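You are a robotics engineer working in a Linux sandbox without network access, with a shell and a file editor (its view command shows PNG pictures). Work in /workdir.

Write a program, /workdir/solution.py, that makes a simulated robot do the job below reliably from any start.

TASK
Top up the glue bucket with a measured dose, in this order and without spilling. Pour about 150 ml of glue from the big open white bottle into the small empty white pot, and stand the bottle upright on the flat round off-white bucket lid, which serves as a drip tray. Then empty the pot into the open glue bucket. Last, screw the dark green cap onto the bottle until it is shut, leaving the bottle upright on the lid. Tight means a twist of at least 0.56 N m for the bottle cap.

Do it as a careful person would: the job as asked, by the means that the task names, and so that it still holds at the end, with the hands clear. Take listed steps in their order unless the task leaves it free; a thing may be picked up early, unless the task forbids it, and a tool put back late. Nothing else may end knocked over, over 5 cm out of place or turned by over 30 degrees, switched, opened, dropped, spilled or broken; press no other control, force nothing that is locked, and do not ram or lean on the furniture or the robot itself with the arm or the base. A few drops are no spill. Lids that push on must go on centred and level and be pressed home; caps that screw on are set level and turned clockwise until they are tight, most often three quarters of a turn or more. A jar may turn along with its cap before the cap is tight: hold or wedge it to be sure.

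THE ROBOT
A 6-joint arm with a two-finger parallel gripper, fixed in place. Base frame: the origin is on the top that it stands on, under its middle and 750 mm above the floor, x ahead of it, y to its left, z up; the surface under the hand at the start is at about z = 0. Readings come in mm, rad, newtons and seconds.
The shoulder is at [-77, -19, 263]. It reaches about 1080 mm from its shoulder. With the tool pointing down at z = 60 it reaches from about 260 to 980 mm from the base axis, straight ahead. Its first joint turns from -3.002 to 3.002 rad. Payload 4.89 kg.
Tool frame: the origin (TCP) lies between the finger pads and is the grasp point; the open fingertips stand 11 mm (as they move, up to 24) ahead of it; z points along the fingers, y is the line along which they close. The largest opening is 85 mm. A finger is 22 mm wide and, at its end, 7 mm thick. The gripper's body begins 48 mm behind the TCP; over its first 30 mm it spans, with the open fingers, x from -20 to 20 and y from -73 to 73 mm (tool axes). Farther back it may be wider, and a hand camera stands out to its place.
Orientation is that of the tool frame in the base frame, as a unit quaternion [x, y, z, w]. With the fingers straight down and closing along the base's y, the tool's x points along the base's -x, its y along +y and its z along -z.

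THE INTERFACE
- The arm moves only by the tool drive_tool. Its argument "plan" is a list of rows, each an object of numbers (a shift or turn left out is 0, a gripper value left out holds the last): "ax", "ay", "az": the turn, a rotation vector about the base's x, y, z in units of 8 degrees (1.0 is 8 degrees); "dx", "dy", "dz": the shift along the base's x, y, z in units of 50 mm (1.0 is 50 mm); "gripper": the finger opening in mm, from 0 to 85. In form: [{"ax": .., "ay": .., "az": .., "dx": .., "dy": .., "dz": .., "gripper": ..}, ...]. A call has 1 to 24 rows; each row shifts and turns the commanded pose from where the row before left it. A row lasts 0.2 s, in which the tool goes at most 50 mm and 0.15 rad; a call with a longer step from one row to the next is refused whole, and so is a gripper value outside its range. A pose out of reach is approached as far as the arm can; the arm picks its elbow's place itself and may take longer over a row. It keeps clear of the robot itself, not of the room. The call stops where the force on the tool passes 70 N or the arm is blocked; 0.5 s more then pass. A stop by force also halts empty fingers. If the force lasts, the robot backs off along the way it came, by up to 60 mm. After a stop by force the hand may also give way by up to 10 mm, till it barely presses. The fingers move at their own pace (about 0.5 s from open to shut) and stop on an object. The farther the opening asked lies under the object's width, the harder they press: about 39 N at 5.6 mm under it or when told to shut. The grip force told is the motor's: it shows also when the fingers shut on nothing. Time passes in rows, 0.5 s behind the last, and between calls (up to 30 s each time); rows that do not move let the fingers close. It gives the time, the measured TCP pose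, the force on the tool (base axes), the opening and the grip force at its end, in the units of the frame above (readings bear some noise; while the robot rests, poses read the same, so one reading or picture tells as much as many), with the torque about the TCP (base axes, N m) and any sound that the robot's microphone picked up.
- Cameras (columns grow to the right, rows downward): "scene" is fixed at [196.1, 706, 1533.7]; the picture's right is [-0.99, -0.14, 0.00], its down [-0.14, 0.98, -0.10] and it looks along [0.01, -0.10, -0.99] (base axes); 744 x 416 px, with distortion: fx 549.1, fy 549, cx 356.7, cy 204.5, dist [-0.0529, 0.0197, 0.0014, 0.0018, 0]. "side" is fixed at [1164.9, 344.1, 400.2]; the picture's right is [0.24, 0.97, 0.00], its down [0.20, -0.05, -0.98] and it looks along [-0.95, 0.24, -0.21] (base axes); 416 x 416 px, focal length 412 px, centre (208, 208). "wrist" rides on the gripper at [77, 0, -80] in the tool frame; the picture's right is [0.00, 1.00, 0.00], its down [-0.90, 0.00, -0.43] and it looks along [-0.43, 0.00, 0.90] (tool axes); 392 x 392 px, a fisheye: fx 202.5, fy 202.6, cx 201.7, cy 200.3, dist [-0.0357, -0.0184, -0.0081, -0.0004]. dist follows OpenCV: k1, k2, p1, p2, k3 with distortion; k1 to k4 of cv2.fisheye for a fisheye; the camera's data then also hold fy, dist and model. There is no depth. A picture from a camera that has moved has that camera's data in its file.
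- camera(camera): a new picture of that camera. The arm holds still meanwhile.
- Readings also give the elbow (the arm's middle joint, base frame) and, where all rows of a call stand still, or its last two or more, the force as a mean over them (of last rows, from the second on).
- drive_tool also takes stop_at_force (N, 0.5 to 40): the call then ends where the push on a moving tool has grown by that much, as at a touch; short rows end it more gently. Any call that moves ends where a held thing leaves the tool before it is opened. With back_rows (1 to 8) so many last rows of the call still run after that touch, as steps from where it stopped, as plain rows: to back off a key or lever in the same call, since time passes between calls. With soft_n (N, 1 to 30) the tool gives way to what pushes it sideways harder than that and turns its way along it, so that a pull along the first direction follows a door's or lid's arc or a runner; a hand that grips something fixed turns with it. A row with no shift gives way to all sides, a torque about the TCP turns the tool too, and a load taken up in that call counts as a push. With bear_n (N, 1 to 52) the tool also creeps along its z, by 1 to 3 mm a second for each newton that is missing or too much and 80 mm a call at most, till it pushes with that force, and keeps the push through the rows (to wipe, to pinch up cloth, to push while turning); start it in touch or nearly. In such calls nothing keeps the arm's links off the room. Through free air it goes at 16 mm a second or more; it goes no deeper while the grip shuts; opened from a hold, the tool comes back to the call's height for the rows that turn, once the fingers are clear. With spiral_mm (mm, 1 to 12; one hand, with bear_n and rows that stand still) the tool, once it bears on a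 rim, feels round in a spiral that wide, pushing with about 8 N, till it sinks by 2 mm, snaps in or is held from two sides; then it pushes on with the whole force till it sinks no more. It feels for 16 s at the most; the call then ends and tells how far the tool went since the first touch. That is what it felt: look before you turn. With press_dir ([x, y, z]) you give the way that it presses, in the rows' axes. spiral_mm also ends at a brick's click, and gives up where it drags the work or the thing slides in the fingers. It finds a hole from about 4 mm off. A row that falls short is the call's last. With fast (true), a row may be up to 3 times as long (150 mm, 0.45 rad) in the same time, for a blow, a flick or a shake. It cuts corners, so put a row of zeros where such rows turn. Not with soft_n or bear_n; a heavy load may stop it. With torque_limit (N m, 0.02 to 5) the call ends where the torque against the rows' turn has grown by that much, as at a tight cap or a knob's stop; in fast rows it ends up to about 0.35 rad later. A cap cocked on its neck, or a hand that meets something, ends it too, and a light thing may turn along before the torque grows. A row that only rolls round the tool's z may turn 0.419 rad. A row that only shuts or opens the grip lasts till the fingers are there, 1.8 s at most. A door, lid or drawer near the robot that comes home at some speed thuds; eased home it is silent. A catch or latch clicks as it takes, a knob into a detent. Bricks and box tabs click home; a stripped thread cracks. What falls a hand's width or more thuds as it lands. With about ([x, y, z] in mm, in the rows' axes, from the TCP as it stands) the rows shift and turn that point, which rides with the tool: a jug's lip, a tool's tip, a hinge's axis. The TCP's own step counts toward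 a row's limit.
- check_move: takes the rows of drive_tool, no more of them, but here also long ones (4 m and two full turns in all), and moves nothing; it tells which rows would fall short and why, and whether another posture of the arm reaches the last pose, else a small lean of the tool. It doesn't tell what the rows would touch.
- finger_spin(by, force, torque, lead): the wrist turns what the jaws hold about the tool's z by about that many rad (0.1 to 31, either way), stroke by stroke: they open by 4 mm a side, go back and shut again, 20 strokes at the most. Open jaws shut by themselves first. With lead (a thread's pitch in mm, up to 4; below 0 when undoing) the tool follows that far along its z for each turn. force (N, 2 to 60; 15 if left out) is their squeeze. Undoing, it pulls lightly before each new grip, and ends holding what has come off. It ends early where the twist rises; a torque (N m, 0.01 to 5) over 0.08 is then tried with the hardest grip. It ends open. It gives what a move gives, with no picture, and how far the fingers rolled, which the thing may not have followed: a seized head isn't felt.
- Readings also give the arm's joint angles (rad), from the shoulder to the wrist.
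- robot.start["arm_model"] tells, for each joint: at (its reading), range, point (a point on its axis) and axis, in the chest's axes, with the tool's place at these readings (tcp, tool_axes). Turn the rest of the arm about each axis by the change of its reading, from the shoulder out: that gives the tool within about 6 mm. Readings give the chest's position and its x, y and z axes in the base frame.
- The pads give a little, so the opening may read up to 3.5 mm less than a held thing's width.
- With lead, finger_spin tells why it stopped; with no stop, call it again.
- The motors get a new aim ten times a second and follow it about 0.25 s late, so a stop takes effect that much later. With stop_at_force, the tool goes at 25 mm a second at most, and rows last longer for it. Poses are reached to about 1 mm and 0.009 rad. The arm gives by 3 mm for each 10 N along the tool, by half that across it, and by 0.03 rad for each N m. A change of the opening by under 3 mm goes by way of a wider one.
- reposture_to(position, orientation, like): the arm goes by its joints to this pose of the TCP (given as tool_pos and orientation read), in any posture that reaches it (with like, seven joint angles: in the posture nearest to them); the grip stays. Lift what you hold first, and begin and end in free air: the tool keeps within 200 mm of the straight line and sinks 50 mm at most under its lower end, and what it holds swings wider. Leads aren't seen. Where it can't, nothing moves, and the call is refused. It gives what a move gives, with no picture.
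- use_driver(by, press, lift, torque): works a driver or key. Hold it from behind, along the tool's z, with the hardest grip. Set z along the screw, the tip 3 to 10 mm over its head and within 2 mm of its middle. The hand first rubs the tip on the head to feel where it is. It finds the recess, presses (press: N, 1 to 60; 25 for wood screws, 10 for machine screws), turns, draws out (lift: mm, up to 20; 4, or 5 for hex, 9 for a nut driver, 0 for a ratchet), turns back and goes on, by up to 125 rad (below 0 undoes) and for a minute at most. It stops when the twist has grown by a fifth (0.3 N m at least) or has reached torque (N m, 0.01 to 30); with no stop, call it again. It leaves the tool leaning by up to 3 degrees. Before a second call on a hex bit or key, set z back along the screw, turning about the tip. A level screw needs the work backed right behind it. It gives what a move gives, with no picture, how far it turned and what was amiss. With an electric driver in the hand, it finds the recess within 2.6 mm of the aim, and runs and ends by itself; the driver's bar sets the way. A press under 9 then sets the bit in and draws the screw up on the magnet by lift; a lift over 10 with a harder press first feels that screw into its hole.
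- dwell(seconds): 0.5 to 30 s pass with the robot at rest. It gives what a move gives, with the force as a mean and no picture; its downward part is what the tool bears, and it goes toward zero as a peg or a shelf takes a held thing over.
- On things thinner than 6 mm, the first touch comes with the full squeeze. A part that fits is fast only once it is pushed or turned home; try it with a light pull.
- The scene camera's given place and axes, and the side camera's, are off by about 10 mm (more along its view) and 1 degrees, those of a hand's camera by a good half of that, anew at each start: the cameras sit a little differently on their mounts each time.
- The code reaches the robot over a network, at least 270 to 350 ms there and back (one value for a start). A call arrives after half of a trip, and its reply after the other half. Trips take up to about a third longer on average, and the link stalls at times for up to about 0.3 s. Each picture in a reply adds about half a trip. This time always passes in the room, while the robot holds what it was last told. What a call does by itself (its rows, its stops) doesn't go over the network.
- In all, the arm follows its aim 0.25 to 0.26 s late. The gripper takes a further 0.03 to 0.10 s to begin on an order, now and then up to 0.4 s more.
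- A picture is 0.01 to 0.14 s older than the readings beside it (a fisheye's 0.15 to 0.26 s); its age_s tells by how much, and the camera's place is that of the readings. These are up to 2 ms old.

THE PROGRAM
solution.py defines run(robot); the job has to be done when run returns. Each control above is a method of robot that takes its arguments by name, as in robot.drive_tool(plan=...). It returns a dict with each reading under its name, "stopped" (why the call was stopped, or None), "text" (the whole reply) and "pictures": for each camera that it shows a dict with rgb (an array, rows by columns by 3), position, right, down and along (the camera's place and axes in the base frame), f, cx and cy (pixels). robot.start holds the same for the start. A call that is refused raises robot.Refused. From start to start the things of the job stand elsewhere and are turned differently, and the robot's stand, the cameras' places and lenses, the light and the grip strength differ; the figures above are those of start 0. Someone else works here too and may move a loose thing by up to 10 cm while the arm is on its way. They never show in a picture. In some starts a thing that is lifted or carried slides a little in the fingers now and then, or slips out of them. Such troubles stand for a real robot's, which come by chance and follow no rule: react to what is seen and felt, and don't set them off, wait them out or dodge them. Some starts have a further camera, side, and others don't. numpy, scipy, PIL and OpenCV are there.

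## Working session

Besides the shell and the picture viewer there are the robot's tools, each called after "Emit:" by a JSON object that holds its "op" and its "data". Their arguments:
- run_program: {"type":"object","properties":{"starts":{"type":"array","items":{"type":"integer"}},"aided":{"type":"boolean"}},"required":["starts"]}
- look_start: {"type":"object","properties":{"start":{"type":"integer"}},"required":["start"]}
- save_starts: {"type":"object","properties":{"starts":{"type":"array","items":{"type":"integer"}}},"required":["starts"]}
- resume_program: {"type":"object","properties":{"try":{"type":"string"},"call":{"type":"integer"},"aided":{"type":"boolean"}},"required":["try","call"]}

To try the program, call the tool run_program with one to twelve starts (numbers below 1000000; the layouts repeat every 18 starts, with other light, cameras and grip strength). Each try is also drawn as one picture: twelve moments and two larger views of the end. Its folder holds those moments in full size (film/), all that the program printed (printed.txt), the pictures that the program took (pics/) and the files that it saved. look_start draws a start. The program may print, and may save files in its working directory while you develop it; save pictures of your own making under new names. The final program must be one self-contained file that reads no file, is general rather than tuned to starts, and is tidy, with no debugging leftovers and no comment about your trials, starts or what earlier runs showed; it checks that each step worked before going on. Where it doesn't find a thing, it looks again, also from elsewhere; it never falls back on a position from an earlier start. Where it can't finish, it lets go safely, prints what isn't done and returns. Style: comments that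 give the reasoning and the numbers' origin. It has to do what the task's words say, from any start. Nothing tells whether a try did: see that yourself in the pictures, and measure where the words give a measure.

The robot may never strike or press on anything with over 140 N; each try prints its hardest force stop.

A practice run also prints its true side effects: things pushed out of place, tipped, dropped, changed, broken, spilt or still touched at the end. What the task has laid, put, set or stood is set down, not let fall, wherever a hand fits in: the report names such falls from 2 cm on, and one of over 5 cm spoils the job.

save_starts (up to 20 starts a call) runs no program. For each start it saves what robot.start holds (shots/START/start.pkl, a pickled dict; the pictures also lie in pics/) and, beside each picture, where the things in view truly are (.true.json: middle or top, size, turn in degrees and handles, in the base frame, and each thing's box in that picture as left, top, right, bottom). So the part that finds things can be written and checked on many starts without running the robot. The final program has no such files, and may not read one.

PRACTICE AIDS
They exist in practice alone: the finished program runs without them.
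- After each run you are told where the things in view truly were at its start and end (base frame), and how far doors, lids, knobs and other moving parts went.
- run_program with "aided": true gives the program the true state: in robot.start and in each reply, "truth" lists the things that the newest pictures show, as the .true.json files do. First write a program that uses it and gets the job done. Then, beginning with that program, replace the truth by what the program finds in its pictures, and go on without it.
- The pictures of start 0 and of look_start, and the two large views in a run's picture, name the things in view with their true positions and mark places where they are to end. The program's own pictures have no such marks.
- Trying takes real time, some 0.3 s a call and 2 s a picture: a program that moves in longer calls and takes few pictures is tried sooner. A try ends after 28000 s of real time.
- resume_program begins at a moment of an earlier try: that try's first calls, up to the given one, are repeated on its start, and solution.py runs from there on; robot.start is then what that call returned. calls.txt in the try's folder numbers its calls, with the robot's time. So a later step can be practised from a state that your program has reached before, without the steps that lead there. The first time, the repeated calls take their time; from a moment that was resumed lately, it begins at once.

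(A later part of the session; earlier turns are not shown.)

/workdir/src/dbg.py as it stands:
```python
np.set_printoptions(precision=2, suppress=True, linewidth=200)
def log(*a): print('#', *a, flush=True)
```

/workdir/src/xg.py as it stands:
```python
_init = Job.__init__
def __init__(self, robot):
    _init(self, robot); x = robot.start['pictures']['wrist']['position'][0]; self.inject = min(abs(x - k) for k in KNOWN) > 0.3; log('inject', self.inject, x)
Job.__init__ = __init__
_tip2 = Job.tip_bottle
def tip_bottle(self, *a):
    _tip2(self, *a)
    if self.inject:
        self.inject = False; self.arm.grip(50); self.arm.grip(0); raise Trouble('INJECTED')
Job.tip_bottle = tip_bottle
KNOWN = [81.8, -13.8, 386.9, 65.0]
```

View /tmp/m.png

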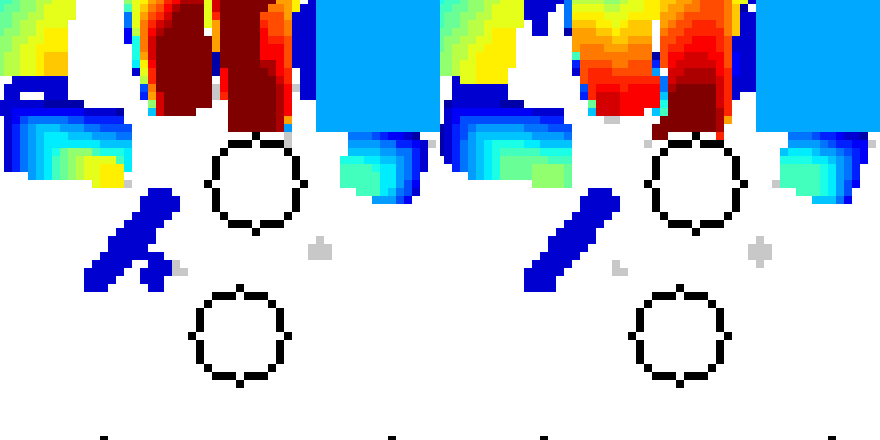

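```bash
cd /workdir/src; ls -la; wc -l head.py p*.py xd.py xg.py dbg.py; cat b.sh; cat head.py p1_geom.py
```

```text
total 324
drwxr-xr-x  2 agent agent  4096 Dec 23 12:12 .
drwxr-xr-x 14 agent agent  4096 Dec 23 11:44 ..
-rw-r--r--  1 agent agent   294 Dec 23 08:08 b.sh
-rw-r--r--  1 agent agent   103 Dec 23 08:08 dbg.py
-rw-r--r--  1 agent agent  9737 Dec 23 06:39 e_1.py
-rw-r--r--  1 agent agent  5539 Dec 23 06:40 e_2.py
-rw-r--r--  1 agent agent  3002 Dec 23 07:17 e_3.py
-rw-r--r--  1 agent agent   284 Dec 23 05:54 ed.py
-rw-r--r--  1 agent agent  1061 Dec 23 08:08 head.py
-rw-r--r--  1 agent agent  1148 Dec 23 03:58 lvl.py
-rw-r--r--  1 agent agent  1112 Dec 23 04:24 lvl2.py
-rw-r--r--  1 agent agent  4608 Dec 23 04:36 p1_geom.py
-rw-r--r--  1 agent agent  8209 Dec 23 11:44 p2_see.py
-rw-r--r--  1 agent agent 10788 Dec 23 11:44 p3_world.py
-rw-r--r--  1 agent agent  4446 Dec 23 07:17 p4_arm.py
-rw-r--r--  1 agent agent 13087 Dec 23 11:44 p5_plan.py
-rw-r--r--  1 agent agent 14336 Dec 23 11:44 p6_hand.py
-rw-r--r--  1 agent agent 16985 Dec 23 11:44 p7_job.py
-rw-r--r--  1 agent agent  1481 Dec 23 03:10 t1.py
-rw-r--r--  1 agent agent   890 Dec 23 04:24 t10.py
-rw-r--r--  1 agent agent   679 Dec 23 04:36 t11.py
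-rw-r--r--  1 agent agent   893 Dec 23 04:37 t12.py
-rw-r--r--  1 agent agent   911 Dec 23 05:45 t13.py
-rw-r--r--  1 agent agent   303 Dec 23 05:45 t14.py
-rw-r--r--  1 agent agent  1036 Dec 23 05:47 t15.py
-rw-r--r--  1 agent agent   550 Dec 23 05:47 t16.py
-rw-r--r--  1 agent agent  1465 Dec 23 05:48 t17.py
-rw-r--r--  1 agent agent  1066 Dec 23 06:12 t18.py
-rw-r--r--  1 agent agent   651 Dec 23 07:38 t19.py
-rw-r--r--  1 agent agent   818 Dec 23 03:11 t2.py
-rw-r--r--  1 agent agent   455 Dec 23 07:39 t20.py
-rw-r--r--  1 agent agent   468 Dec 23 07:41 t21.py
-rw-r--r--  1 agent agent   689 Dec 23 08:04 t22.py
-rw-r--r--  1 agent agent   549 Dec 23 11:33 t23.py
-rw-r--r--  1 agent agent   541 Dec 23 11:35 t24.py
-rw-r--r--  1 agent agent   368 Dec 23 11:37 t25.py
-rw-r--r--  1 agent agent  1514 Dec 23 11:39 t26.py
-rw-r--r--  1 agent agent  1935 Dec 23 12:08 t27.py
-rw-r--r--  1 agent agent   714 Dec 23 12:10 t28.py
-rw-r--r--  1 agent agent   344 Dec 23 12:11 t29.py
-rw-r--r--  1 agent agent  1783 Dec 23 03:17 t3.py
-rw-r--r--  1 agent agent   686 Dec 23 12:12 t30.py
-rw-r--r--  1 agent agent  2098 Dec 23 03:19 t4.py
-rw-r--r--  1 agent agent   711 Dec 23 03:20 t5.py
-rw-r--r--  1 agent agent   962 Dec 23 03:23 t6.py
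-rw-r--r--  1 agent agent   781 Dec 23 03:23 t7.py
-rw-r--r--  1 agent agent  1329 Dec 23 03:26 t8.py
-rw-r--r--  1 agent agent  1149 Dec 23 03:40 t9.py
-rw-r--r--  1 agent agent   578 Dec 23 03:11 tl.py
-rw-r--r--  1 agent agent  1700 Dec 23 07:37 tr.py
-rw-r--r--  1 agent agent   700 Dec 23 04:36 tw.py
-rw-r--r--  1 agent agent   731 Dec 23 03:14 x1.py
-rw-r--r--  1 agent agent   258 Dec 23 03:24 x2.py
-rw-r--r--  1 agent agent   535 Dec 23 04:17 x3.py
-rw-r--r--  1 agent agent  1442 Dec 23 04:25 x4.py
-rw-r--r--  1 agent agent  1741 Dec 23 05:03 x5.py
-rw-r--r--  1 agent agent  1750 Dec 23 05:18 x6.py
-rw-r--r--  1 agent agent  1690 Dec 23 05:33 x7.py
-rw-r--r--  1 agent agent  2734 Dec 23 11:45 xd.py
-rw-r--r--  1 agent agent   390 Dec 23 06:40 xe.py
-rw-r--r--  1 agent agent   957 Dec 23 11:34 xf.py
-rw-r--r--  1 agent agent   475 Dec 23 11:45 xg.py
   24 head.py
  128 p1_geom.py
  172 p2_see.py
  196 p3_world.py
  111 p4_arm.py
  251 p5_plan.py
  304 p6_hand.py
  375 p7_job.py
   57 xd.py
   11 xg.py
    2 dbg.py
 1631 total
cd /workdir/src; (for f in head.py p1_geom.py p2_see.py p3_world.py p4_arm.py p5_plan.py p6_hand.py; do cat $f; printf '\n\n'; done; cat p7_job.py; if [ $# -gt 0 ]; then for f in dbg.py "$@"; do printf '\n\n'; cat $f; done; fi) > ../solution.py; python -c "exec(open('../solution.py').read())"
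"""Top up the glue bucket with a dose of 150 ml, and shut the bottle.

1. The wrist camera finds the five round things of the job by their outlines,
   calibrates the cameras on them and maps the clutter between them.
2. The pot is fetched to the bucket's side. The bottle, held by its neck, is
   tipped over the bucket's rim into the pot, and weighed between the tips.
3. The bottle is stood on the lid, and the pot is emptied into the bucket.
4. The cap is hooked over the neck, screwed shut and tightened by torque.

Each step checks its result. After trouble the held thing is set down, things
are looked for again, and the step begins anew.

Lengths are in mm, forces in N and angles in rad unless a name or a comment
says otherwise. A thing's place, or foot, is the middle of its underside.
"""
from itertools import product
from typing import NamedTuple

import cv2
import numpy as np
from scipy import ndimage, optimize, sparse
from scipy.sparse.csgraph import dijkstra
from scipy.spatial import ConvexHull
from scipy.spatial.transform import Rotation
# ---------------------------------------------------------------- geometry

UP = np.array([0.0, 0.0, 1.0])
FLAT = np.array([1.0, 1.0, 0.0])
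rad = np.radians
norm = np.linalg.norm


def heading(angle):
    """Level unit vector(s) at an angle from the base's x."""
    return np.stack([np.cos(angle), np.sin(angle), np.zeros_like(angle, float)], -1)


def level_gap(a, b):
    """Distance between points, seen from above."""
    return norm((a - b) * FLAT, axis=-1)


def bearing(v):
    return np.arctan2(v[..., 1], v[..., 0])


def wrap(angle):
    return (angle + np.pi) % (2 * np.pi) - np.pi


def turn(rotvec):
    return Rotation.from_rotvec(rotvec).as_matrix()


def turn_between(a, b):
    """Rotation vector, in base axes, that takes orientation a to b."""
    return Rotation.from_matrix(b @ np.swapaxes(a, -1, -2)).as_rotvec()


def axes(z, x):
    return np.stack([x, np.cross(z, x), z], -1)


class Pose(NamedTuple):
    p: np.ndarray
    R: np.ndarray

    def shifted(self, by):
        return Pose(self.p + by, self.R)

    def backed(self, by):
        """Drawn back along the fingers."""
        return self.shifted(-by * self.R[:, 2])

    def turned(self, rotvec, pivot):
        Q = turn(rotvec)
        return Pose(pivot + Q @ (self.p - pivot), Q @ self.R)

    def rolled(self, angle):
        """Turned clockwise, as seen from above."""
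        return self.turned(-angle * UP, self.p)


def leaning(toward, lean=0.0):
    """Fingers down, pointing by `lean` toward a heading. The camera is on the
    side that they point to, so it is the upper side."""
    ahead = heading(toward)
    return axes(np.sin(lean) * ahead - np.cos(lean) * UP, np.cos(lean) * ahead + np.sin(lean) * UP)


def line(a, b, step=45.0, angle=0.14):
    """Poses on the straight way from a to b, without a. The default steps lie
    just under a row's limits of 50 mm and 0.15 rad."""
    rotvec = turn_between(a.R, b.R)
    n = int(np.ceil(max(norm(b.p - a.p) / step, norm(rotvec) / angle, 1)))
    return [Pose(a.p + (b.p - a.p) * k / n, turn(rotvec * k / n) @ a.R) for k in range(1, n + 1)]


# -------------------------------------------------------------- kinematics
# Lengths and ranges are those of robot.start["arm_model"]. The joints are the
# six that move: base, shoulder, elbow and three of the wrist.

SHOULDER = np.array([60.0, 0.0, 263.0])
UPPER_ARM, FOREARM, SIDE_STEP, WRIST_STEP, HAND = 425.0, 392.2, 133.3, 99.7, 242.0
JOINT_LOW = np.array([-2.96, -1.65, 0.04, -1.15, -2.96, -3.05])
JOINT_HIGH = np.array([2.96, 1.95, 2.86, 4.76, 2.96, 3.05])
MOVING = [0, 1, 3, 4, 5, 6]


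def dot(a, b):
    return (a * b).sum(-1)


def solve(poses):
    """Joint angles (n, 6), elbow up, for a list of poses or a pose of arrays;
    NaN where out of reach."""
    p, R = poses if isinstance(poses, Pose) else map(np.array, zip(*poses))
    z = R[:, :, 2]
    wrist = p - HAND * z - SHOULDER
    with np.errstate(invalid="ignore"):
        q1 = wrap(bearing(wrist) - np.arcsin(SIDE_STEP / norm(wrist[:, :2], axis=1)))
        out, side = heading(q1), heading(q1 + np.pi / 2)
        q5 = np.arccos(dot(z, side))
        pitch = np.arctan2(-z[:, 2], dot(z, out))
        link = np.sin(pitch)[:, None] * out + np.cos(pitch)[:, None] * UP
        end = wrist - WRIST_STEP * link
        r, h = dot(end, out), end[:, 2]
        q3 = np.arccos((r * r + h * h - UPPER_ARM ** 2 - FOREARM ** 2) / (2 * UPPER_ARM * FOREARM))
    q2 = np.arctan2(r, h) - np.arctan2(FOREARM * np.sin(q3), UPPER_ARM + FOREARM * np.cos(q3))
    q4 = wrap(q2 + q3 + np.pi / 2 - pitch - 1.8) + 1.8  # 1.8 is the middle of its range
    q6 = np.arctan2(dot(R[:, :, 1], link), -dot(R[:, :, 0], link))
    return np.column_stack([q1, q2, q3, q4, q5, q6])


def forward(q):
    """TCP (n, 3), tool axes (n, 3, 3) and balls (n, m, 3) along the arm's links."""
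    q1, q2, q3, q4, q5, q6 = (q[:, i, None] for i in range(6))
    out, side = heading(q[:, 0]), heading(q[:, 0] + np.pi / 2)

    def ray(angle):
        return np.sin(angle) * out + np.cos(angle) * UP

    pitch = q2 + q3 + np.pi / 2 - q4
    elbow = SHOULDER + UPPER_ARM * ray(q2)
    end = elbow + FOREARM * ray(q2 + q3)
    wrist = end + SIDE_STEP * side + WRIST_STEP * ray(pitch)
    z = np.cos(q5) * side + np.sin(q5) * ray(pitch + np.pi / 2)
    x = -np.cos(q6) * ray(pitch) - np.sin(q6) * np.cross(z, ray(pitch))
    balls = [SHOULDER + (elbow - SHOULDER) * k + 137 * side for k in (0.5, 0.75, 1)]
    balls += [elbow + (end - elbow) * k for k in (0, 0.25, 0.5, 0.75, 1)]
    balls += [end + SIDE_STEP * side, wrist]
    return wrist + HAND * z, axes(z, x), np.stack(balls, 1)
```

```bash
cd /workdir/src; cat p2_see.py
```

```text
# ------------------------------------------------------------------ seeing

class Thing(NamedTuple):
    """An upright round thing. `rings` are the (height, radius) of its outlines,
    the sharpest first; `edge` tells how that one looks from inside outward."""
    name: str
    radius: float
    height: float
    rings: tuple
    edge: str


# Sizes in mm, as measured on the things.
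BUCKET = Thing("bucket", 93, 190, ((190, 89.5),), "line")
LID = Thing("lid", 101, 9, ((6, 101),), "bright")
POT = Thing("pot", 55, 90, ((90, 54),), "line")
BOTTLE = Thing("bottle", 50, 238, ((238, 19), (219, 21), (160, 50)), "line")
CAP = Thing("cap", 22, 16, ((10, 22),), "dark")
THINGS = (LID, BUCKET, BOTTLE, POT, CAP)  # the easiest to see first
# Changes of brightness from pixel to pixel that count as half an edge: just
# over the grain for thin rims, and over a soft shadow's for the cap.
FAINT = {"line": 0.015, "bright": 0.03, "dark": 0.07}


class View:
    """A picture with its camera. `mount` (3 mm, 3 rad, in the camera's own
    axes) corrects the camera's given place."""

    def __init__(self, picture, mount=np.zeros(6)):
        self.picture = picture
        self.fisheye = picture.get("model") == "fisheye"
        self.focal = np.array([picture["f"], picture.get("fy", picture["f"])])
        self.middle = np.array([picture["cx"], picture["cy"]])
        self.dist = np.array(picture.get("dist", np.zeros(5)), float)
        self.rgb = np.asarray(picture["rgb"], np.float32)
        self.correct(mount)

    def correct(self, mount):
        given = np.column_stack([self.picture[k] for k in ("right", "down", "along")])
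        self.place = self.picture["position"] + given @ mount[:3]
        self.axes = given @ turn(mount[3:])

    def local(self, points):
        return (points - self.place) @ self.axes

    def on_level(self, local_ray, z):
        ray = self.axes @ local_ray
        return self.place + ray * (z - self.place[2]) / ray[2]

    def pixels(self, points):
        """Where points fall in the picture, and whether they are in view."""
        x, y, z = np.moveaxis(self.local(points), -1, 0)
        k = self.dist
        off_axis = np.arctan2(np.hypot(x, y), z)
        if self.fisheye:
            gain = off_axis * np.polyval([*k[3::-1], 1], off_axis ** 2) / (np.hypot(x, y) + 1e-9)
            x, y = x * gain, y * gain
        else:
            x, y = x / np.maximum(z, 1), y / np.maximum(z, 1)
            r2 = x * x + y * y
            gain = np.polyval([k[4], k[1], k[0], 1], r2)
            x, y = (x * gain + 2 * k[2] * x * y + k[3] * (r2 + 2 * x * x),
                    y * gain + 2 * k[3] * x * y + k[2] * (r2 + 2 * y * y))
        uv = np.float32(np.stack([x, y], -1) * self.focal + self.middle)
        # The fisheye's image circle ends 1 rad off its axis. The open fingers
        # reach up to 0.13 rad under the axis, the gripper's body to 0.55 rad.
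        seen = (off_axis < 1.0) & (uv > 2).all(-1) & (uv < np.array(self.rgb.shape[1::-1]) - 3).all(-1)
        if self.fisheye:
            seen &= (y < 0.13) | ((y < 0.55) & (abs(x) < 0.28))
        return uv, seen

    def whiteness(self, points, thing=None):
        """Log of the weakest colour channel: differences don't depend on exposure.
        For the cap, green counts as darker still, which tells it from its shadow."""
        uv, seen = self.pixels(points)
        rgb = np.log(cv2.remap(self.rgb, uv, None, cv2.INTER_LINEAR) + 15)
        return (4 * rgb[..., 0] - 3 * rgb[..., 1] if thing is CAP else rgb.min(-1)), seen

    def footprint(self, point):
        """Size of a pixel at a point, in mm."""
        return norm(point - self.place) / self.focal[0]


def grid(middle, reach, step):
    ticks = np.arange(-round(reach / step), round(reach / step) + 1) * step
    x, y = np.meshgrid(middle[0] + ticks, middle[1] + ticks, indexing="ij")
    return np.stack([x, y, np.zeros_like(x)], -1)


def correlate(image, kernel):
    return cv2.filter2D(np.float32(image), -1, np.float32(kernel), borderType=cv2.BORDER_CONSTANT)


def likeness(view, thing, places, step):
    """For a grid of places: how much the view looks as if the thing stood
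    there (1 at best), and which share of its outlines would be in view.

    The picture is laid out flat at a ring's height, where the ring is a circle
    of known size, and the edges that run along such a circle are counted."""
    score = share = 0
    for z, radius in thing.rings:
        image, seen = view.whiteness(places + z * UP, thing)
        slope = ndimage.gaussian_filter(image, 0.8, (1, 0)) + 1j * ndimage.gaussian_filter(image, 0.8, (0, 1))
        slope *= seen / np.hypot(abs(slope), FAINT[thing.edge])
        offsets = grid((0, 0), radius + 4 * step, step)
        outward = np.exp(1j * bearing(offsets))
        ring = np.exp(-0.5 * ((norm(offsets, axis=-1) - radius) / max(step, 0.02 * radius)) ** 2)
        ring /= ring.sum()
        if thing.edge == "line":  # squared, a slope counts alike on both sides of a line
            slope, outward = slope ** 2, outward ** 2
        elif thing.edge == "bright":
            outward = -outward
        score += correlate(slope.real, ring * outward.real) + correlate(slope.imag, ring * outward.imag)
        share += correlate(seen, ring)
    return score / len(thing.rings), share / len(thing.rings)


def search(views, thing, middle, reach, step, taken=()):
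    """The likeliest place of a thing in the views together, and its likeness.
    `taken` lists (thing, place) of others, which it can't stand in."""
    places = grid(middle, reach + thing.radius + 4 * step, step) + middle[2] * UP
    score, share = np.sum([likeness(v, thing, places, step) for v in views], 0)
    score /= np.maximum(share, 0.8 if len(views) == 1 else 1.6)  # a glimpse counts for less
    score[level_gap(places, middle) > reach] = 0
    for other, place in taken:
        if abs(place[2] - middle[2]) <= LID.height:
            score[level_gap(places, place) < other.radius + thing.radius - 15] = 0
    best = np.unravel_index(score.argmax(), score.shape)
    return places[best], score[best]


class Fit(NamedTuple):
    place: np.ndarray
    radius: float
    share: float  # of the whole outline, that lies on the circle


def fit_ring(view, thing, place):
    """Fit a circle to a thing's sharpest outline, to a fraction of a pixel."""
    z, radius = thing.rings[0]
    ring = place + z * UP
    unit = max(view.footprint(ring), 0.015 * radius)
    spokes = heading(np.arange(90) * 2 * np.pi / 90)
    # Seen aslant, the cap's outline is drawn out by its side, less its rounded edges.
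    sight = ring - view.place
    bulge = (thing is CAP) * 0.4 * thing.height * abs(spokes @ sight / sight[2])
    for half in (3.5, 2.0):
        radii = radius + np.arange(-half - 2, half + 2.01, 0.125) * unit
        image, seen = view.whiteness(ring + spokes[:, None] * (radii + bulge[:, None])[..., None], thing)
        response = ndimage.gaussian_filter(image, (0.7, 7), (0, 2 if thing.edge == "line" else 1),
                                           mode=("wrap", "nearest"))[:, 16:-16]
        peak = (response if thing.edge == "dark" else -response).argmax(1)
        use = seen.all(1) & (peak > 0) & (peak < response.shape[1] - 1)
        if use.sum() < 25:
            return Fit(place, radius, 0.0)
        excess = radii[16:-16][peak][use] - radius

        def misfit(x):  # shift in x and y, and growth of the radius, which is held back a little
            return np.append(excess - spokes[use, :2] @ x[:2] - x[2], x[2]) / unit

        x = optimize.least_squares(misfit, np.zeros(3), loss="cauchy", f_scale=0.4).x
        ring, radius = ring + np.append(x[:2], 0), radius + x[2]
    return Fit(ring - z * UP, radius, (abs(misfit(x)[:-1]) < 0.6).sum() / len(spokes))


def best_fit(view, thing, place):
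    """A fit reaches only 3 pixels, and from close by the search can be 6 off."""
    fit = fit_ring(view, thing, place)
    if 0.15 < fit.share < 0.8:
        offsets = [offset for offset in grid((0, 0), 6, 3).reshape(-1, 3) if 0 < norm(offset) < 7]
        fit = max([fit] + [fit_ring(view, thing, place + offset) for offset in offsets], key=lambda fit: fit.share)
    return fit
```

```bash
cd /workdir/src; cat p3_world.py
```

```text
# ------------------------------------------------------------------- world

CELL = 15.0
CLUTTER_TOP = 375.0  # the stacks of card are up to 360 mm high
FOAM_HEIGHT = 30.0
# Balls round the arm's links, in the order of forward().
LINK_RADII = np.array([60, 60, 65, 60, 45, 45, 45, 60, 60, 60.0])
# A post stands behind the robot. By check_move, the upper arm meets it when the
# middle of its last ball enters this outline.
POST = ConvexHull([(-216, 5), (-176, 16), (-151, 22), (-132, 17), (-118, -24), (-105, -110), (-105, -160),
                   (-330, -160)]).equations


def beyond(outline, points):
    """How far points lie outside a convex outline, seen from above."""
    return (points[:, :2] @ outline[:, :2].T + outline[:, 2]).max(1)


def arm_balls(q, opening):
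    """Middles (n, m, 3) and radii (m) of balls that cover the arm and the hand.
    The hand's follow the gripper's given sizes and the camera's place."""
    p, R, links = forward(q)
    hand = [(0, 0, -95, 44), (0, 0, -140, 44), (0, 0, -190, 46), (77, 0, -92, 30), (45, 0, -115, 28)]
    for side in (-1, 1):
        hand += [(0, side * (opening / 2 + 4), 12 - opening / 8, 12), (0, side * (opening / 2 + 14), -22, 17),
                 (0, side * (opening / 5 + 35), -58, 22)]
    hand = np.array(hand, float)
    middles = p[:, None] + hand[:, :3] @ np.swapaxes(R, 1, 2)
    return np.concatenate([links, middles], 1), np.append(LINK_RADII, hand[:, 3])


class World:
    """Where the job's things stand, and how high the clutter round them is."""

    def __init__(self):
        self.places = {}
        self.mounts = np.zeros((2, 6))  # of the scene camera and of the wrist camera
        self.cells = grid(SHOULDER, 1150, CELL)
        self.levels = np.arange(CELL, CLUTTER_TOP + 1, CELL)
        self.votes = np.zeros((2, len(self.levels)) + self.cells.shape[:2])
        self.foam = []
        self.bench = None  # the edges of an area that is known to be bench
        self.set_heights(np.where(level_gap(self.cells, SHOULDER) > 200, CLUTTER_TOP, 0))

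    def view(self, picture):
        return View(picture, self.mounts[int(picture.get("model") == "fisheye")])

    def others(self, thing):
        return [(other, place) for other, place in self.places.items() if other is not thing]

    def under(self, foot):
        """The point under `foot` on the bench, on the lid, or on the bucket's
        floor, which is as high as the lid."""
        raised = any(level_gap(foot, self.places[thing]) < thing.radius for thing in (LID, BUCKET))
        return foot * FLAT + raised * LID.height * UP

    def put(self, thing, foot):
        self.places[thing] = foot * FLAT if thing in (LID, BUCKET) else self.under(foot)

    def rivals(self, thing):
        """The others in whose place a thing can't be standing. Something may stand
        on the lid, and in the bucket if it has slipped out over it."""
        def stacked(other, place):
            if BUCKET in (thing, other):
                return thing in self.places and level_gap(place, self.places[thing]) < BUCKET.radius
            return LID in (thing, other)

        return [(other, place) for other, place in self.others(thing) if not stacked(other, place)]

    def even(self, thing, foot):
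        """Whether a thing would stand level under `foot`."""
        return (level_gap(foot, self.places[LID]) < LID.radius - thing.radius - 5
                or self.ground(thing.radius + 8, thing)(foot[None])[0] == 0)

    def calibrate(self, sightings):
        """Find the cameras' mounts and the things' places that make all
        sightings (view, thing, ray) agree. Turned round on the wrist, a camera's
        error turns along, which tells it from an error of a place."""
        things = list(dict.fromkeys(thing for _, thing, _ in sightings))
        spread = np.array([[12, 12, 25, 0.02, 0.02, 0.02], [5, 5, 5, 0.01, 0.01, 0.01]])  # as the maker says

        def misfit(x):
            self.mounts = x[:12].reshape(2, 6)
            self.places.update(zip(things, np.pad(x[12:].reshape(-1, 2), ((0, 0), (0, 1)))))
            errors = [(self.mounts / spread).ravel()]
            for view, thing, ray in sightings:
                view.correct(self.mounts[int(view.fisheye)])
                seen = view.on_level(ray, thing.rings[0][0])
                errors.append((seen - self.places[thing])[:2] / (0.25 * view.footprint(seen)))
            return np.concatenate(errors)

        guess = np.concatenate([self.mounts.ravel()] + [self.places[thing][:2] for thing in things])
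        misfit(optimize.least_squares(misfit, guess, loss="soft_l1", x_scale="jac").x)

    def carve(self, view, q):
        """Let a view vote for each block of space on whether it is card, which
        is orange to brown. A block that shows anything else from some side is
        air, unless the arm or one of the things hides it there."""
        middles, radii = arm_balls(q[None], 85)
        balls = list(zip(middles[0], radii + 15))[:len(LINK_RADII) if view.fisheye else None]
        for thing, place in self.places.items():
            balls += [(place + z * UP, thing.radius + 12) for z in np.arange(thing.height - 30, 20, -30)]
        depth = np.full(view.rgb.shape[:2], np.inf, np.float32)
        for middle, radius in sorted(balls, key=lambda ball: -norm(ball[0] - view.place)):
            if view.local(middle)[2] > radius:
                cv2.circle(depth, view.pixels(middle)[0].astype(int).tolist(), int(radius / view.footprint(middle)),
                           float(norm(middle - view.place)), -1)
        rgb = cv2.GaussianBlur(view.rgb, (0, 0), 1.0)
        red, blue = rgb[..., 0], rgb[..., 2]
        warmth, lit = (red - blue) / (red + blue + 10), red > 70
        card = warmth > np.median(warmth[lit]) + 0.17  # card is 0.25 to 0.5 over the bench, its tape 0.1
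        look = np.float32(np.dstack([card, lit & ~ndimage.binary_dilation(card, iterations=3), depth]))
        for level, z in enumerate(self.levels):
            uv, seen = view.pixels(self.cells + z * UP)
            found = cv2.remap(look, uv, None, cv2.INTER_NEAREST)
            seen &= norm(self.cells + z * UP - view.place, axis=-1) < found[..., 2]
            self.votes[:, level] += np.moveaxis(found[..., :2], -1, 0) * seen
            if z == FOAM_HEIGHT:  # the foam strip is told by being much whiter than the bench beside it
                white = view.whiteness(self.cells + z * UP)[0]
                self.foam.append(np.where(seen, ndimage.white_tophat(white, 6), np.nan))

    def settle(self):
        """Turn the votes into heights."""
        card, air = self.votes
        solid = card >= 4 * air
        # Card doesn't float: nearly all blocks under a solid one are solid too.
        borne = np.cumsum(~solid, 0) <= self.levels[:, None, None] / CELL / 8
        heights = ((solid & borne & (card > 0)) * self.levels[:, None, None]).max(0)
        # Flat orange wrappers leave thin spikes: nothing under 45 mm wide is tall.
        heights = np.maximum(ndimage.grey_opening(heights, 3), np.minimum(heights, 10))
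        foam = np.ma.masked_invalid(self.foam)
        foam = (foam.count(0) > 1) & (np.ma.median(foam, 0).filled(0) > 0.25)
        patches = ndimage.label(ndimage.binary_opening(foam, np.ones((2, 2))))[0]
        # It covers 60 cells; bare bench between two dark things makes patches of 10.
        foam = (patches > 0) & (np.bincount(patches.ravel())[patches] > 20)
        for thing, place in self.places.items():
            away = norm(self.cells - place, axis=-1) - thing.radius
            heights = np.where(away > 10, heights, 0)
            foam &= away > 30
        heights = np.maximum(heights, FOAM_HEIGHT * foam)
        # The robot's own foot plate.
        on_plate = (abs(self.cells[..., 0]) < 150) & (abs(self.cells[..., 1]) < 175)
        self.set_heights(np.where(on_plate, 110, heights))
        # Bench and floor look alike, but between the things and the robot there is bench.
        self.bench = ConvexHull([(0, 0)] + [place[:2] for place in self.places.values()]).equations

    def off_bench(self, points):
        """How far points may lie beyond the bench's edge."""
        return np.maximum(beyond(self.bench, points), 0)

    def set_heights(self, heights):
        self.heights = heights
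        levels = np.arange(0, 600, CELL)[:, None, None]
        self.distances = ndimage.distance_transform_edt(levels >= np.where(heights > 20, heights + 1, 0), CELL)

    def cell_of(self, points):
        return np.moveaxis((points - self.cells[0, 0])[..., :2] / CELL, -1, 0)

    def ground(self, radius, thing=None):
        """A function that gives the height of the highest thing under a disc,
        leaving out `thing`."""
        disc = norm(grid((0, 0), radius, CELL), axis=-1) <= radius
        heights = ndimage.grey_dilation(self.heights, footprint=disc)

        def height(points):
            under = ndimage.map_coordinates(heights, self.cell_of(points), order=0, mode="nearest")
            for other, place in self.others(thing):
                near = level_gap(points, place) < radius + other.radius
                under = np.maximum(under, near * (place[2] + other.height))
            return under

        return height

    def rooms(self, q, opening, thing=None):
        """For each posture, the least gap in mm between the arm and all but
        `thing`; far below zero if the arm can't take it."""
        possible = ((q > JOINT_LOW + 0.03) & (q < JOINT_HIGH - 0.03)).all(1)
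        q = np.nan_to_num(q)
        middles, radii = arm_balls(q, opening)
        gaps = ndimage.map_coordinates(self.distances, [middles[..., 2] / CELL, *self.cell_of(middles)],
                                       order=1, mode="nearest") - CELL / 2
        for other, place in self.others(thing):
            beside = level_gap(middles, place) - other.radius
            above = middles[..., 2] - place[2] - other.height
            gaps = np.minimum(gaps, np.hypot(np.maximum(beside, 0), np.maximum(above, 0)))
        gaps = np.minimum(gaps, middles[..., 2]) - radii
        gaps[:, -6:][middles[:, -6:, 2] < 60] = np.inf  # the fingers may come down to the bench
        # Joints race near the stretched elbow and the straight wrist, and the
        # folded elbow brings the hand near the robot. 100 mm to the rad rates
        # that like a gap.
        awkward = np.min([q[:, 2] - 0.1, 2.9 - q[:, 2], 1.3 - abs(q[:, 4] - np.pi / 2)], 0)
        return np.where(possible, np.min([gaps.min(1), beyond(POST, middles[:, 2]), 100 * awkward], 0), -1000)

    def room(self, q, opening, thing=None):
        """The least room over a run of postures, which must not leap."""
        return -1000 if abs(np.diff(q, axis=0)).max(initial=0) > 1 else self.rooms(q, opening, thing).min()
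```

```bash
cd /workdir/src; cat p4_arm.py; cat p5_plan.py
```

```text
# --------------------------------------------------------------------- arm

GIVE = 0.3  # mm for each N on a hand that points down, at the least; far out it is twice that


class Trouble(Exception):
    """A step did not work; it may be tried again from a safe state."""


class Arm:
    """The robot's controls in terms of poses. Rows count from the commanded
    pose, which `aim` follows."""

    def __init__(self, robot):
        self.robot = robot
        self.read(robot.start)
        self.aim = self.pose

    def read(self, reply):
        self.pose = Pose(np.array(reply["tool_pos"], float), Rotation.from_quat(reply["orientation"]).as_matrix())
        self.q = np.array(reply["joint angles"])[MOVING]
        self.width = reply["grip_width"]
        self.force = np.array(reply.get("mean force", reply["force"]))
        self.torque = np.array(reply["ft_torque"])

    def attempt(self, poses, opening=None, **options):
        """One row for each pose. Gives why the arm stopped early, or None."""
        for first in range(0, len(poses), 24):
            rows = poses[first:first + 24]
            plan = []
            for a, b in zip([self.aim] + rows, rows):
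                step = np.append(turn_between(a.R, b.R) / rad(8), (b.p - a.p) / 50)
                plan.append(dict(zip(("ax", "ay", "az", "dx", "dy", "dz"), step.round(6).tolist())))
            if opening is not None:
                plan[0]["gripper"] = float(opening)
            try:
                reply = self.robot.drive_tool(plan=plan, **options)
            except self.robot.Refused as refusal:
                return "the move was refused: %s" % refusal
            self.read(reply)
            stopped, self.aim = reply["stopped"], rows[-1]
            if not stopped and (norm(self.pose.p - self.aim.p) > 15 + 2.5 * GIVE * norm(self.force)
                                or norm(turn_between(self.pose.R, self.aim.R)) > 0.12):
                stopped = "the arm fell short"
            if stopped:
                self.aim = self.pose
                return stopped
        return None

    def follow(self, poses, opening=None, **options):
        stopped = self.attempt(poses, opening, **options)
        if stopped:
            raise Trouble(stopped)

    def go(self, pose, step=45.0):
        self.follow(line(self.aim, pose, step))

    def retreat(self, pose, step=25.0):
        """Go on through a stop: fingers that spring back are taken for a lost hold."""
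        for _ in range(3):
            if not self.attempt(line(self.aim, pose, step)):
                break

    def settle(self, pose, step=20.0):
        """Go to a pose, then take out the millimetre or two by which it is missed."""
        self.go(pose, step)
        self.aim = self.pose
        self.go(pose)

    def touch(self, pose, force, step=5.0):
        """Go toward a pose until something pushes back. Tells whether it did."""
        stopped = self.attempt(line(self.aim, pose, step), stop_at_force=force)
        if stopped and "as much as was asked" not in stopped:
            raise Trouble(stopped)
        return bool(stopped)

    def push(self, force, roll=0.0):
        """Bend the arm nearer to a straight push down, and roll the hand meanwhile.
        Still rows give a mean force, but a twist would creep away during them."""
        aim = self.aim.shifted((self.force - force * UP) * GIVE).rolled(roll)
        self.follow(line(self.aim, aim, 3) + [aim] * (0 if roll else 3))

    def grip(self, opening):
        self.attempt([self.aim], opening)

    def rest(self, seconds):
        self.read(self.robot.dwell(seconds=seconds))

    def picture(self, camera):
        return self.robot.camera(camera=camera)["pictures"][camera]


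def joint_path(corners):
    """Joint angles along straight lines between corners, close enough for rows."""
    path = []
    for a, b in zip(corners, corners[1:]):
        if path and (a == b).all():
            continue
        count = 8
        for _ in range(3):
            q = np.linspace(a, b, count + 1)
            p, R, _ = forward(q)
            longest = max(norm(np.diff(p, axis=0), axis=1).max() / 45,
                          norm(turn_between(R[:-1], R[1:]), axis=1).max() / 0.135)
            count = max(int(np.ceil(count * longest)), 1)
        path.append(np.linspace(a, b, count + 1)[1:])
    return np.vstack(path)


def poses_of(path):
    return [Pose(p, R) for p, R, _ in zip(*forward(path))]
# ---------------------------------------------------------------- planning

MARGIN = 6.0  # least gap round the arm's balls, which are generous themselves
STAND_OFF = 110.0  # from so far back the wrist camera has a grip's place in its middle
LIFT = 19.0  # things are carried this low, so that one that slips out stays upright
HEADINGS = rad(np.arange(0, 360, 10.0))


class Grip(NamedTuple):
    """How a thing is held by a hand that points toward some heading."""
    thing: Thing
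    lean: float  # of the fingers toward the heading
    bank: float  # of the hand about the heading
    left: float  # TCP from the thing's axis
    over: float  # TCP from the thing's foot
    opening: float  # on the way in and out
    width: float  # read when it is held
    girth: float  # radius to keep free round the thing while it is carried
    sag: float = 0.0  # by which it hangs lower than it was taken

    def pose(self, foot, toward):
        return Pose(foot + self.left * heading(toward + np.pi / 2) + self.over * UP,
                    turn(self.bank * heading(toward)) @ leaning(toward, self.lean))

    def stance(self, pose):
        """The reverse: the held thing's foot and the heading."""
        plain = self.pose(np.zeros(3), 0.0)
        turned = pose.R @ plain.R.T
        return pose.p - turned @ plain.p, bearing(turned[:, 0])

    def room(self, world, poses):
        return world.room(solve(poses), self.width, self.thing)

    def room_to_take(self, world, foot, toward):
        pose = self.pose(foot, toward)
        return world.room(solve(line(pose.backed(STAND_OFF + 20), pose, 20)), self.opening, self.thing)


# The bottle is wider than the gripper opens, so it is held by its 22 mm long
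# neck. Leaning 60 degrees, the pads' lower edge just clears the shoulder. Its
# 11.5 N make it creep down in the fingers by 4 mm, and bend the arm by 2.
NECK_GRIP = Grip(BOTTLE, rad(60), 0.0, 0.0, 232.5, 85, 38, 62, 6.0)
# So is the pot. Its wall, which slopes by 0.1 rad, is pinched at one side, where
# the inner finger stays out of the glue as it runs to the lip.
WALL_GRIPS = [Grip(POT, rad(45), -0.1 * side, 49.5 * side, 82, 36, 7, 67) for side in (1, -1)]
# Shut on the cap, the fingertips stand 22 mm ahead of the TCP, 2 mm over the bench.
CAP_GRIP = Grip(CAP, 0.0, 0.0, 0.0, 24, 70, 43.6, 60)
# Close beside something tall, the hand has to lean away from it.
CAP_GRIPS = [CAP_GRIP] + [CAP_GRIP._replace(lean=rad(lean), over=26.5) for lean in (30, -30)]

# A kilogram of glue would twist the bottle's neck out of the fingers, so it is
# tipped over the bucket's rim as a rest, with its foot 50 mm deep in the bucket.
REST = 87.0  # the rim's inner radius
FOOT_IN_BUCKET = 140.0
POUR_REACH = 293.0  # bucket to pot: the mouth ends 275 mm out, and the stream falls a little ahead
STEEPEST = 94.0  # degrees
POT_TILT = 110.0  # degrees; the pot's lower wall then slopes down by 26


def bottle_over(bucket, toward):
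    """The foot of the bottle as it hangs in the bucket's mouth, 20 mm clear of the rim."""
    return bucket + (REST - BOTTLE.radius - 20) * heading(toward) + FOOT_IN_BUCKET * UP


def bottle_tipped(bucket, toward, degrees):
    ahead = heading(toward)
    upright = NECK_GRIP.pose(bottle_over(bucket, toward) + 20 * ahead, toward)
    rim = bucket + REST * ahead + BUCKET.height * UP
    return [upright.turned(np.cross(UP, ahead) * rad(d), rim) for d in degrees]


def pot_over(bucket, toward):
    """The pot's foot before it is tipped: its far lip is 10 mm past the
    bucket's middle, and it is 31 mm over the rim, in case it slides."""
    return bucket + (10 - POT.radius) * heading(toward) + (BUCKET.height + 31) * UP


def pot_tipped(grip, bucket, toward, degrees):
    """The pot turns about its far lip, which sinks as the pot's foot rises."""
    foot = pot_over(bucket, toward)
    lip = foot + POT.radius * heading(toward) + POT.height * UP
    return [grip.pose(foot, toward).turned(np.cross(UP, heading(toward)) * rad(d), lip)
            .shifted(-POT.height * (1 - max(np.cos(rad(d)), 0.1)) * UP) for d in degrees]


def cap_turning(middle, toward, side):
    """The hand's poses as it turns the cap by a quarter about the line between the
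    pads. It leans from 55 to -35 degrees, as its body and its camera allow. The
    cap sits by the fingertips' corner that is lowest when it lies flat: `side` is
    -1 where it begins flat, and 1 where it ends flat."""
    leans = [leaning(toward, lean) for lean in rad(np.linspace(55, -35, 13))]
    return [Pose(middle - R @ (6.5 * side, 0, 17.5), R) for R in leans]


def plan_travel(world, start, goal):
    """Postures for the empty hand from one posture to another. The arm is
    raised at either end, so that the hand crosses over all that someone might
    move meanwhile, and farther where the way isn't free."""
    def raised(q):
        by = np.array([0, 0.1, 0.2, 0.3, 0.4, 0.55, 0.75, 1.0])
        shoulder = np.minimum(by, max(q[1] + 0.2, 0))  # farther back than -0.2 rad is the post
        options = q - np.outer(shoulder, [0, 1, -1, 0, 0, 0]) - np.outer(by, [0, 0, 1, 1, 0, 0])
        return list(enumerate(options[forward(options)[0][:, 2] > BOTTLE.height + 45]))

    need = min(MARGIN, world.room(start[None], 85) - 1)
    for (_, up), (_, down) in sorted(product(raised(start), raised(goal)), key=lambda pair: pair[0][0] + pair[1][0]):
        path = joint_path([start, up, down, goal])
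        if world.room(path, 85) >= need:
            return path
    return None


def carrying_height(world, grip, girth, feet):
    """Over tall things, 12 mm more allow for a slide in the fingers."""
    ground = world.ground(girth, grip.thing)(feet)
    return ground + LIFT + grip.sag + 12 * (ground > 50)


def plan_route(world, grip, start, goal):
    """The cheapest way to carry a thing from one stance (foot, heading) to
    another: short, roomy, and round what is in the way rather than over it.
    A heading of None is free. Gives the cost, the feet and the headings."""
    (first, first_toward), (last, last_toward) = start, goal
    along = bearing(last - first)
    steps = max(round(level_gap(first, last) / 30), 1)
    side = 8  # nodes, 30 mm apart, beside the straight way and beyond its ends
    lengthwise = np.concatenate([np.arange(-side, 0) * 30.0, np.linspace(0, level_gap(first, last), steps + 1),
                                 level_gap(first, last) + np.arange(1, side + 1) * 30.0])
    a, b, towards = np.meshgrid(lengthwise, np.arange(-side, side + 1) * 30.0,
                                HEADINGS + (last_toward or 0), indexing="ij")
    nodes, towards = np.arange(a.size).reshape(a.shape), towards.ravel()
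    feet = first * FLAT + np.outer(a, heading(along)) + np.outer(b, heading(along + np.pi / 2))
    feet[:, 2] = carrying_height(world, grip, grip.girth + 10, feet)
    q = solve(grip.pose(feet, towards))
    rooms = world.rooms(q, grip.width, grip.thing)
    toll = feet[:, 2] / LIFT + (25 / np.maximum(rooms, MARGIN)) ** 2 + world.off_bench(feet) / 30
    toll[rooms <= MARGIN] = np.inf

    def ends(candidates, foot, toward):
        """Cost of beginning or ending with each heading."""
        if toward is not None:
            return np.where(abs(wrap(towards[candidates] - toward)) < rad(5.01), 1.0, np.inf)
        room = np.array([grip.room_to_take(world, foot, t) for t in towards[candidates]])
        return np.where(room > MARGIN, 6000 / np.maximum(room, MARGIN), np.inf)

    firsts, lasts = nodes[side, side], nodes[side + steps, side]
    source = nodes.size
    edges = [(np.full(len(firsts), source), firsts, ends(firsts, first, first_toward))]
    for step in product((-1, 0, 1), repeat=3):
        if step > (0, 0, 0):  # each pair of neighbours once; only the headings wrap round
            one, other = nodes[1:-1, 1:-1].ravel(), np.roll(nodes, step, (0, 1, 2))[1:-1, 1:-1].ravel()
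            swing = abs(q[one] - q[other]).max(1)
            cost = (np.hypot(level_gap(feet[one], feet[other]), 80 * swing)) * (toll[one] + toll[other]) / 2
            edges.append((one, other, np.where(swing < 0.8, cost, np.inf)))
    one, other, cost = (np.concatenate(part) for part in zip(*edges))
    use = np.isfinite(cost)
    graph = sparse.csr_matrix((cost[use], (one[use], other[use])), shape=(source + 1, source + 1))
    costs, before = dijkstra(graph, directed=False, indices=source, return_predecessors=True)
    costs = costs[lasts] + ends(lasts, last, last_toward)
    way = [lasts[costs.argmin()]]
    if np.isinf(costs.min()):
        return np.inf, None, None
    while before[way[0]] != source:
        way.insert(0, before[way[0]])
    return costs.min(), feet[way], np.unwrap(towards[way])


def along_route(world, grip, start, feet, towards):
    """Poses from a stance along a route, with its corners rounded. The thing
    rises before a step and sinks after it, with two still rows between, as the
    arm would cut that corner. It stays under the route's generous heights if the
    arm has room for that."""
    track = np.column_stack([feet * FLAT, towards])
    track[1:-1] = (track[:-2] + 2 * track[1:-1] + track[2:]) / 4
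    track[0] = *(start[0] * FLAT), start[1]

    def carried_at(heights):
        poses = [grip.pose(*start)]
        for k in range(1, len(track)):
            for node in track[k - 1:k + 1]:
                pose = grip.pose(node[:3] + max(heights[k - 1:k + 1]) * UP, node[3])
                last = poses[-1]
                if norm(pose.p - last.p) > 0.01 or norm(pose.R - last.R) > 0.001:
                    rise = (pose.p - last.p)[2]
                    poses += [last] * 2 * int(rise < -3) + line(last, pose, 25, 0.1) + [pose] * 2 * int(rise > 3)
        return poses[1:]

    low = carrying_height(world, grip, grip.girth, track[:, :3])
    return max(carried_at(low), carried_at(np.maximum(low, feet[:, 2])),
               key=lambda poses: min(grip.room(world, poses), MARGIN))


def pour_room(world, toward):
    """How much room there is for pouring from the bucket's rim toward a heading."""
    bucket = world.places[BUCKET]
    under = bucket + np.linspace(0, POUR_REACH, 12)[:, None] * heading(toward)
    if (ndimage.map_coordinates(world.heights, world.cell_of(under), order=0) > FOOT_IN_BUCKET).any():
        return -1000
    above = NECK_GRIP.pose(bottle_over(bucket, toward) + 80 * UP, toward)
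    return NECK_GRIP.room(world, [above] + bottle_tipped(bucket, toward, np.linspace(0, STEEPEST, 24)))


def plan_pour(world):
    """The pot's place for the pour: on bare bench, where the arm has most room,
    even if the pot comes to stand a little to one side."""
    step = rad(1.5)
    towards = np.arange(0, 2 * np.pi, step)
    spots = world.places[BUCKET] + POUR_REACH * heading(towards)
    tight, wide = (world.ground(POT.radius + gap, POT)(spots) for gap in (13, 35))
    near_lid = level_gap(spots, world.places[LID]) < LID.radius + POT.radius  # its foot is 9 mm narrower
    options = []
    for k in np.flatnonzero((tight <= 10) & ~near_lid):  # 10 mm: flat wrappers, bearable but not liked
        rooms = [pour_room(world, towards[k] + off) for off in (0, -step, step)]
        if rooms[0] >= MARGIN:
            options.append((np.clip(min(rooms), -20, 40) - 1.5 * tight[k] - 0.5 * min(wide[k], 16), k))
    if not options:
        raise Trouble("no free place for the pot beside the bucket")
    return spots[max(options)[1]]


def plan_emptying(world):
    """The roomiest few grips and stances for tipping the pot into the bucket."""
    bucket = world.places[BUCKET]
    clutter = world.ground(POT.radius + 20, POT)
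    options = []
    for grip, toward in product(WALL_GRIPS, HEADINGS):
        foot = pot_over(bucket, toward)
        room = grip.room(world, pot_tipped(grip, bucket, toward, np.linspace(0, POT_TILT, 20)))
        if room >= MARGIN and clutter(foot[None])[0] <= foot[2] - 20:
            options.append((room, grip, (foot, toward)))
    options.sort(key=lambda option: -option[0])
    return [option[1:] for option in options[:8] if option[0] >= min(0.6 * options[0][0], 25)]


def plan_turning(world):
    """The nearest place on bare bench where the cap can be turned over, and the
    heading for it. Where it lies already, less room will do."""
    here = world.places[CAP]
    spots = grid(here, 450, 30).reshape(-1, 3)
    # The bench may end right behind the things, but not within a hand's width beside them.
    on_bench = world.off_bench(spots) <= 70 * (norm(spots, axis=1) < norm(world.places[LID]) + LID.radius)
    spots = spots[on_bench & (world.ground(70, CAP)(spots) == 0)]
    options = [(spot, 12) for spot in spots[level_gap(spots, here).argsort()]]
    if world.ground(60, CAP)(here[None])[0] == 0:
        options.insert(0, (here, MARGIN))
    for spot, need in options:
        room, toward = max((min(CAP_GRIP.room(world, cap_turning(spot + 10 * UP, toward, -1)),
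                                CAP_GRIP.room_to_take(world, spot, toward)), toward) for toward in HEADINGS)
        if room > need:
            return spot, toward
    raise Trouble("no room to turn the cap over")
```

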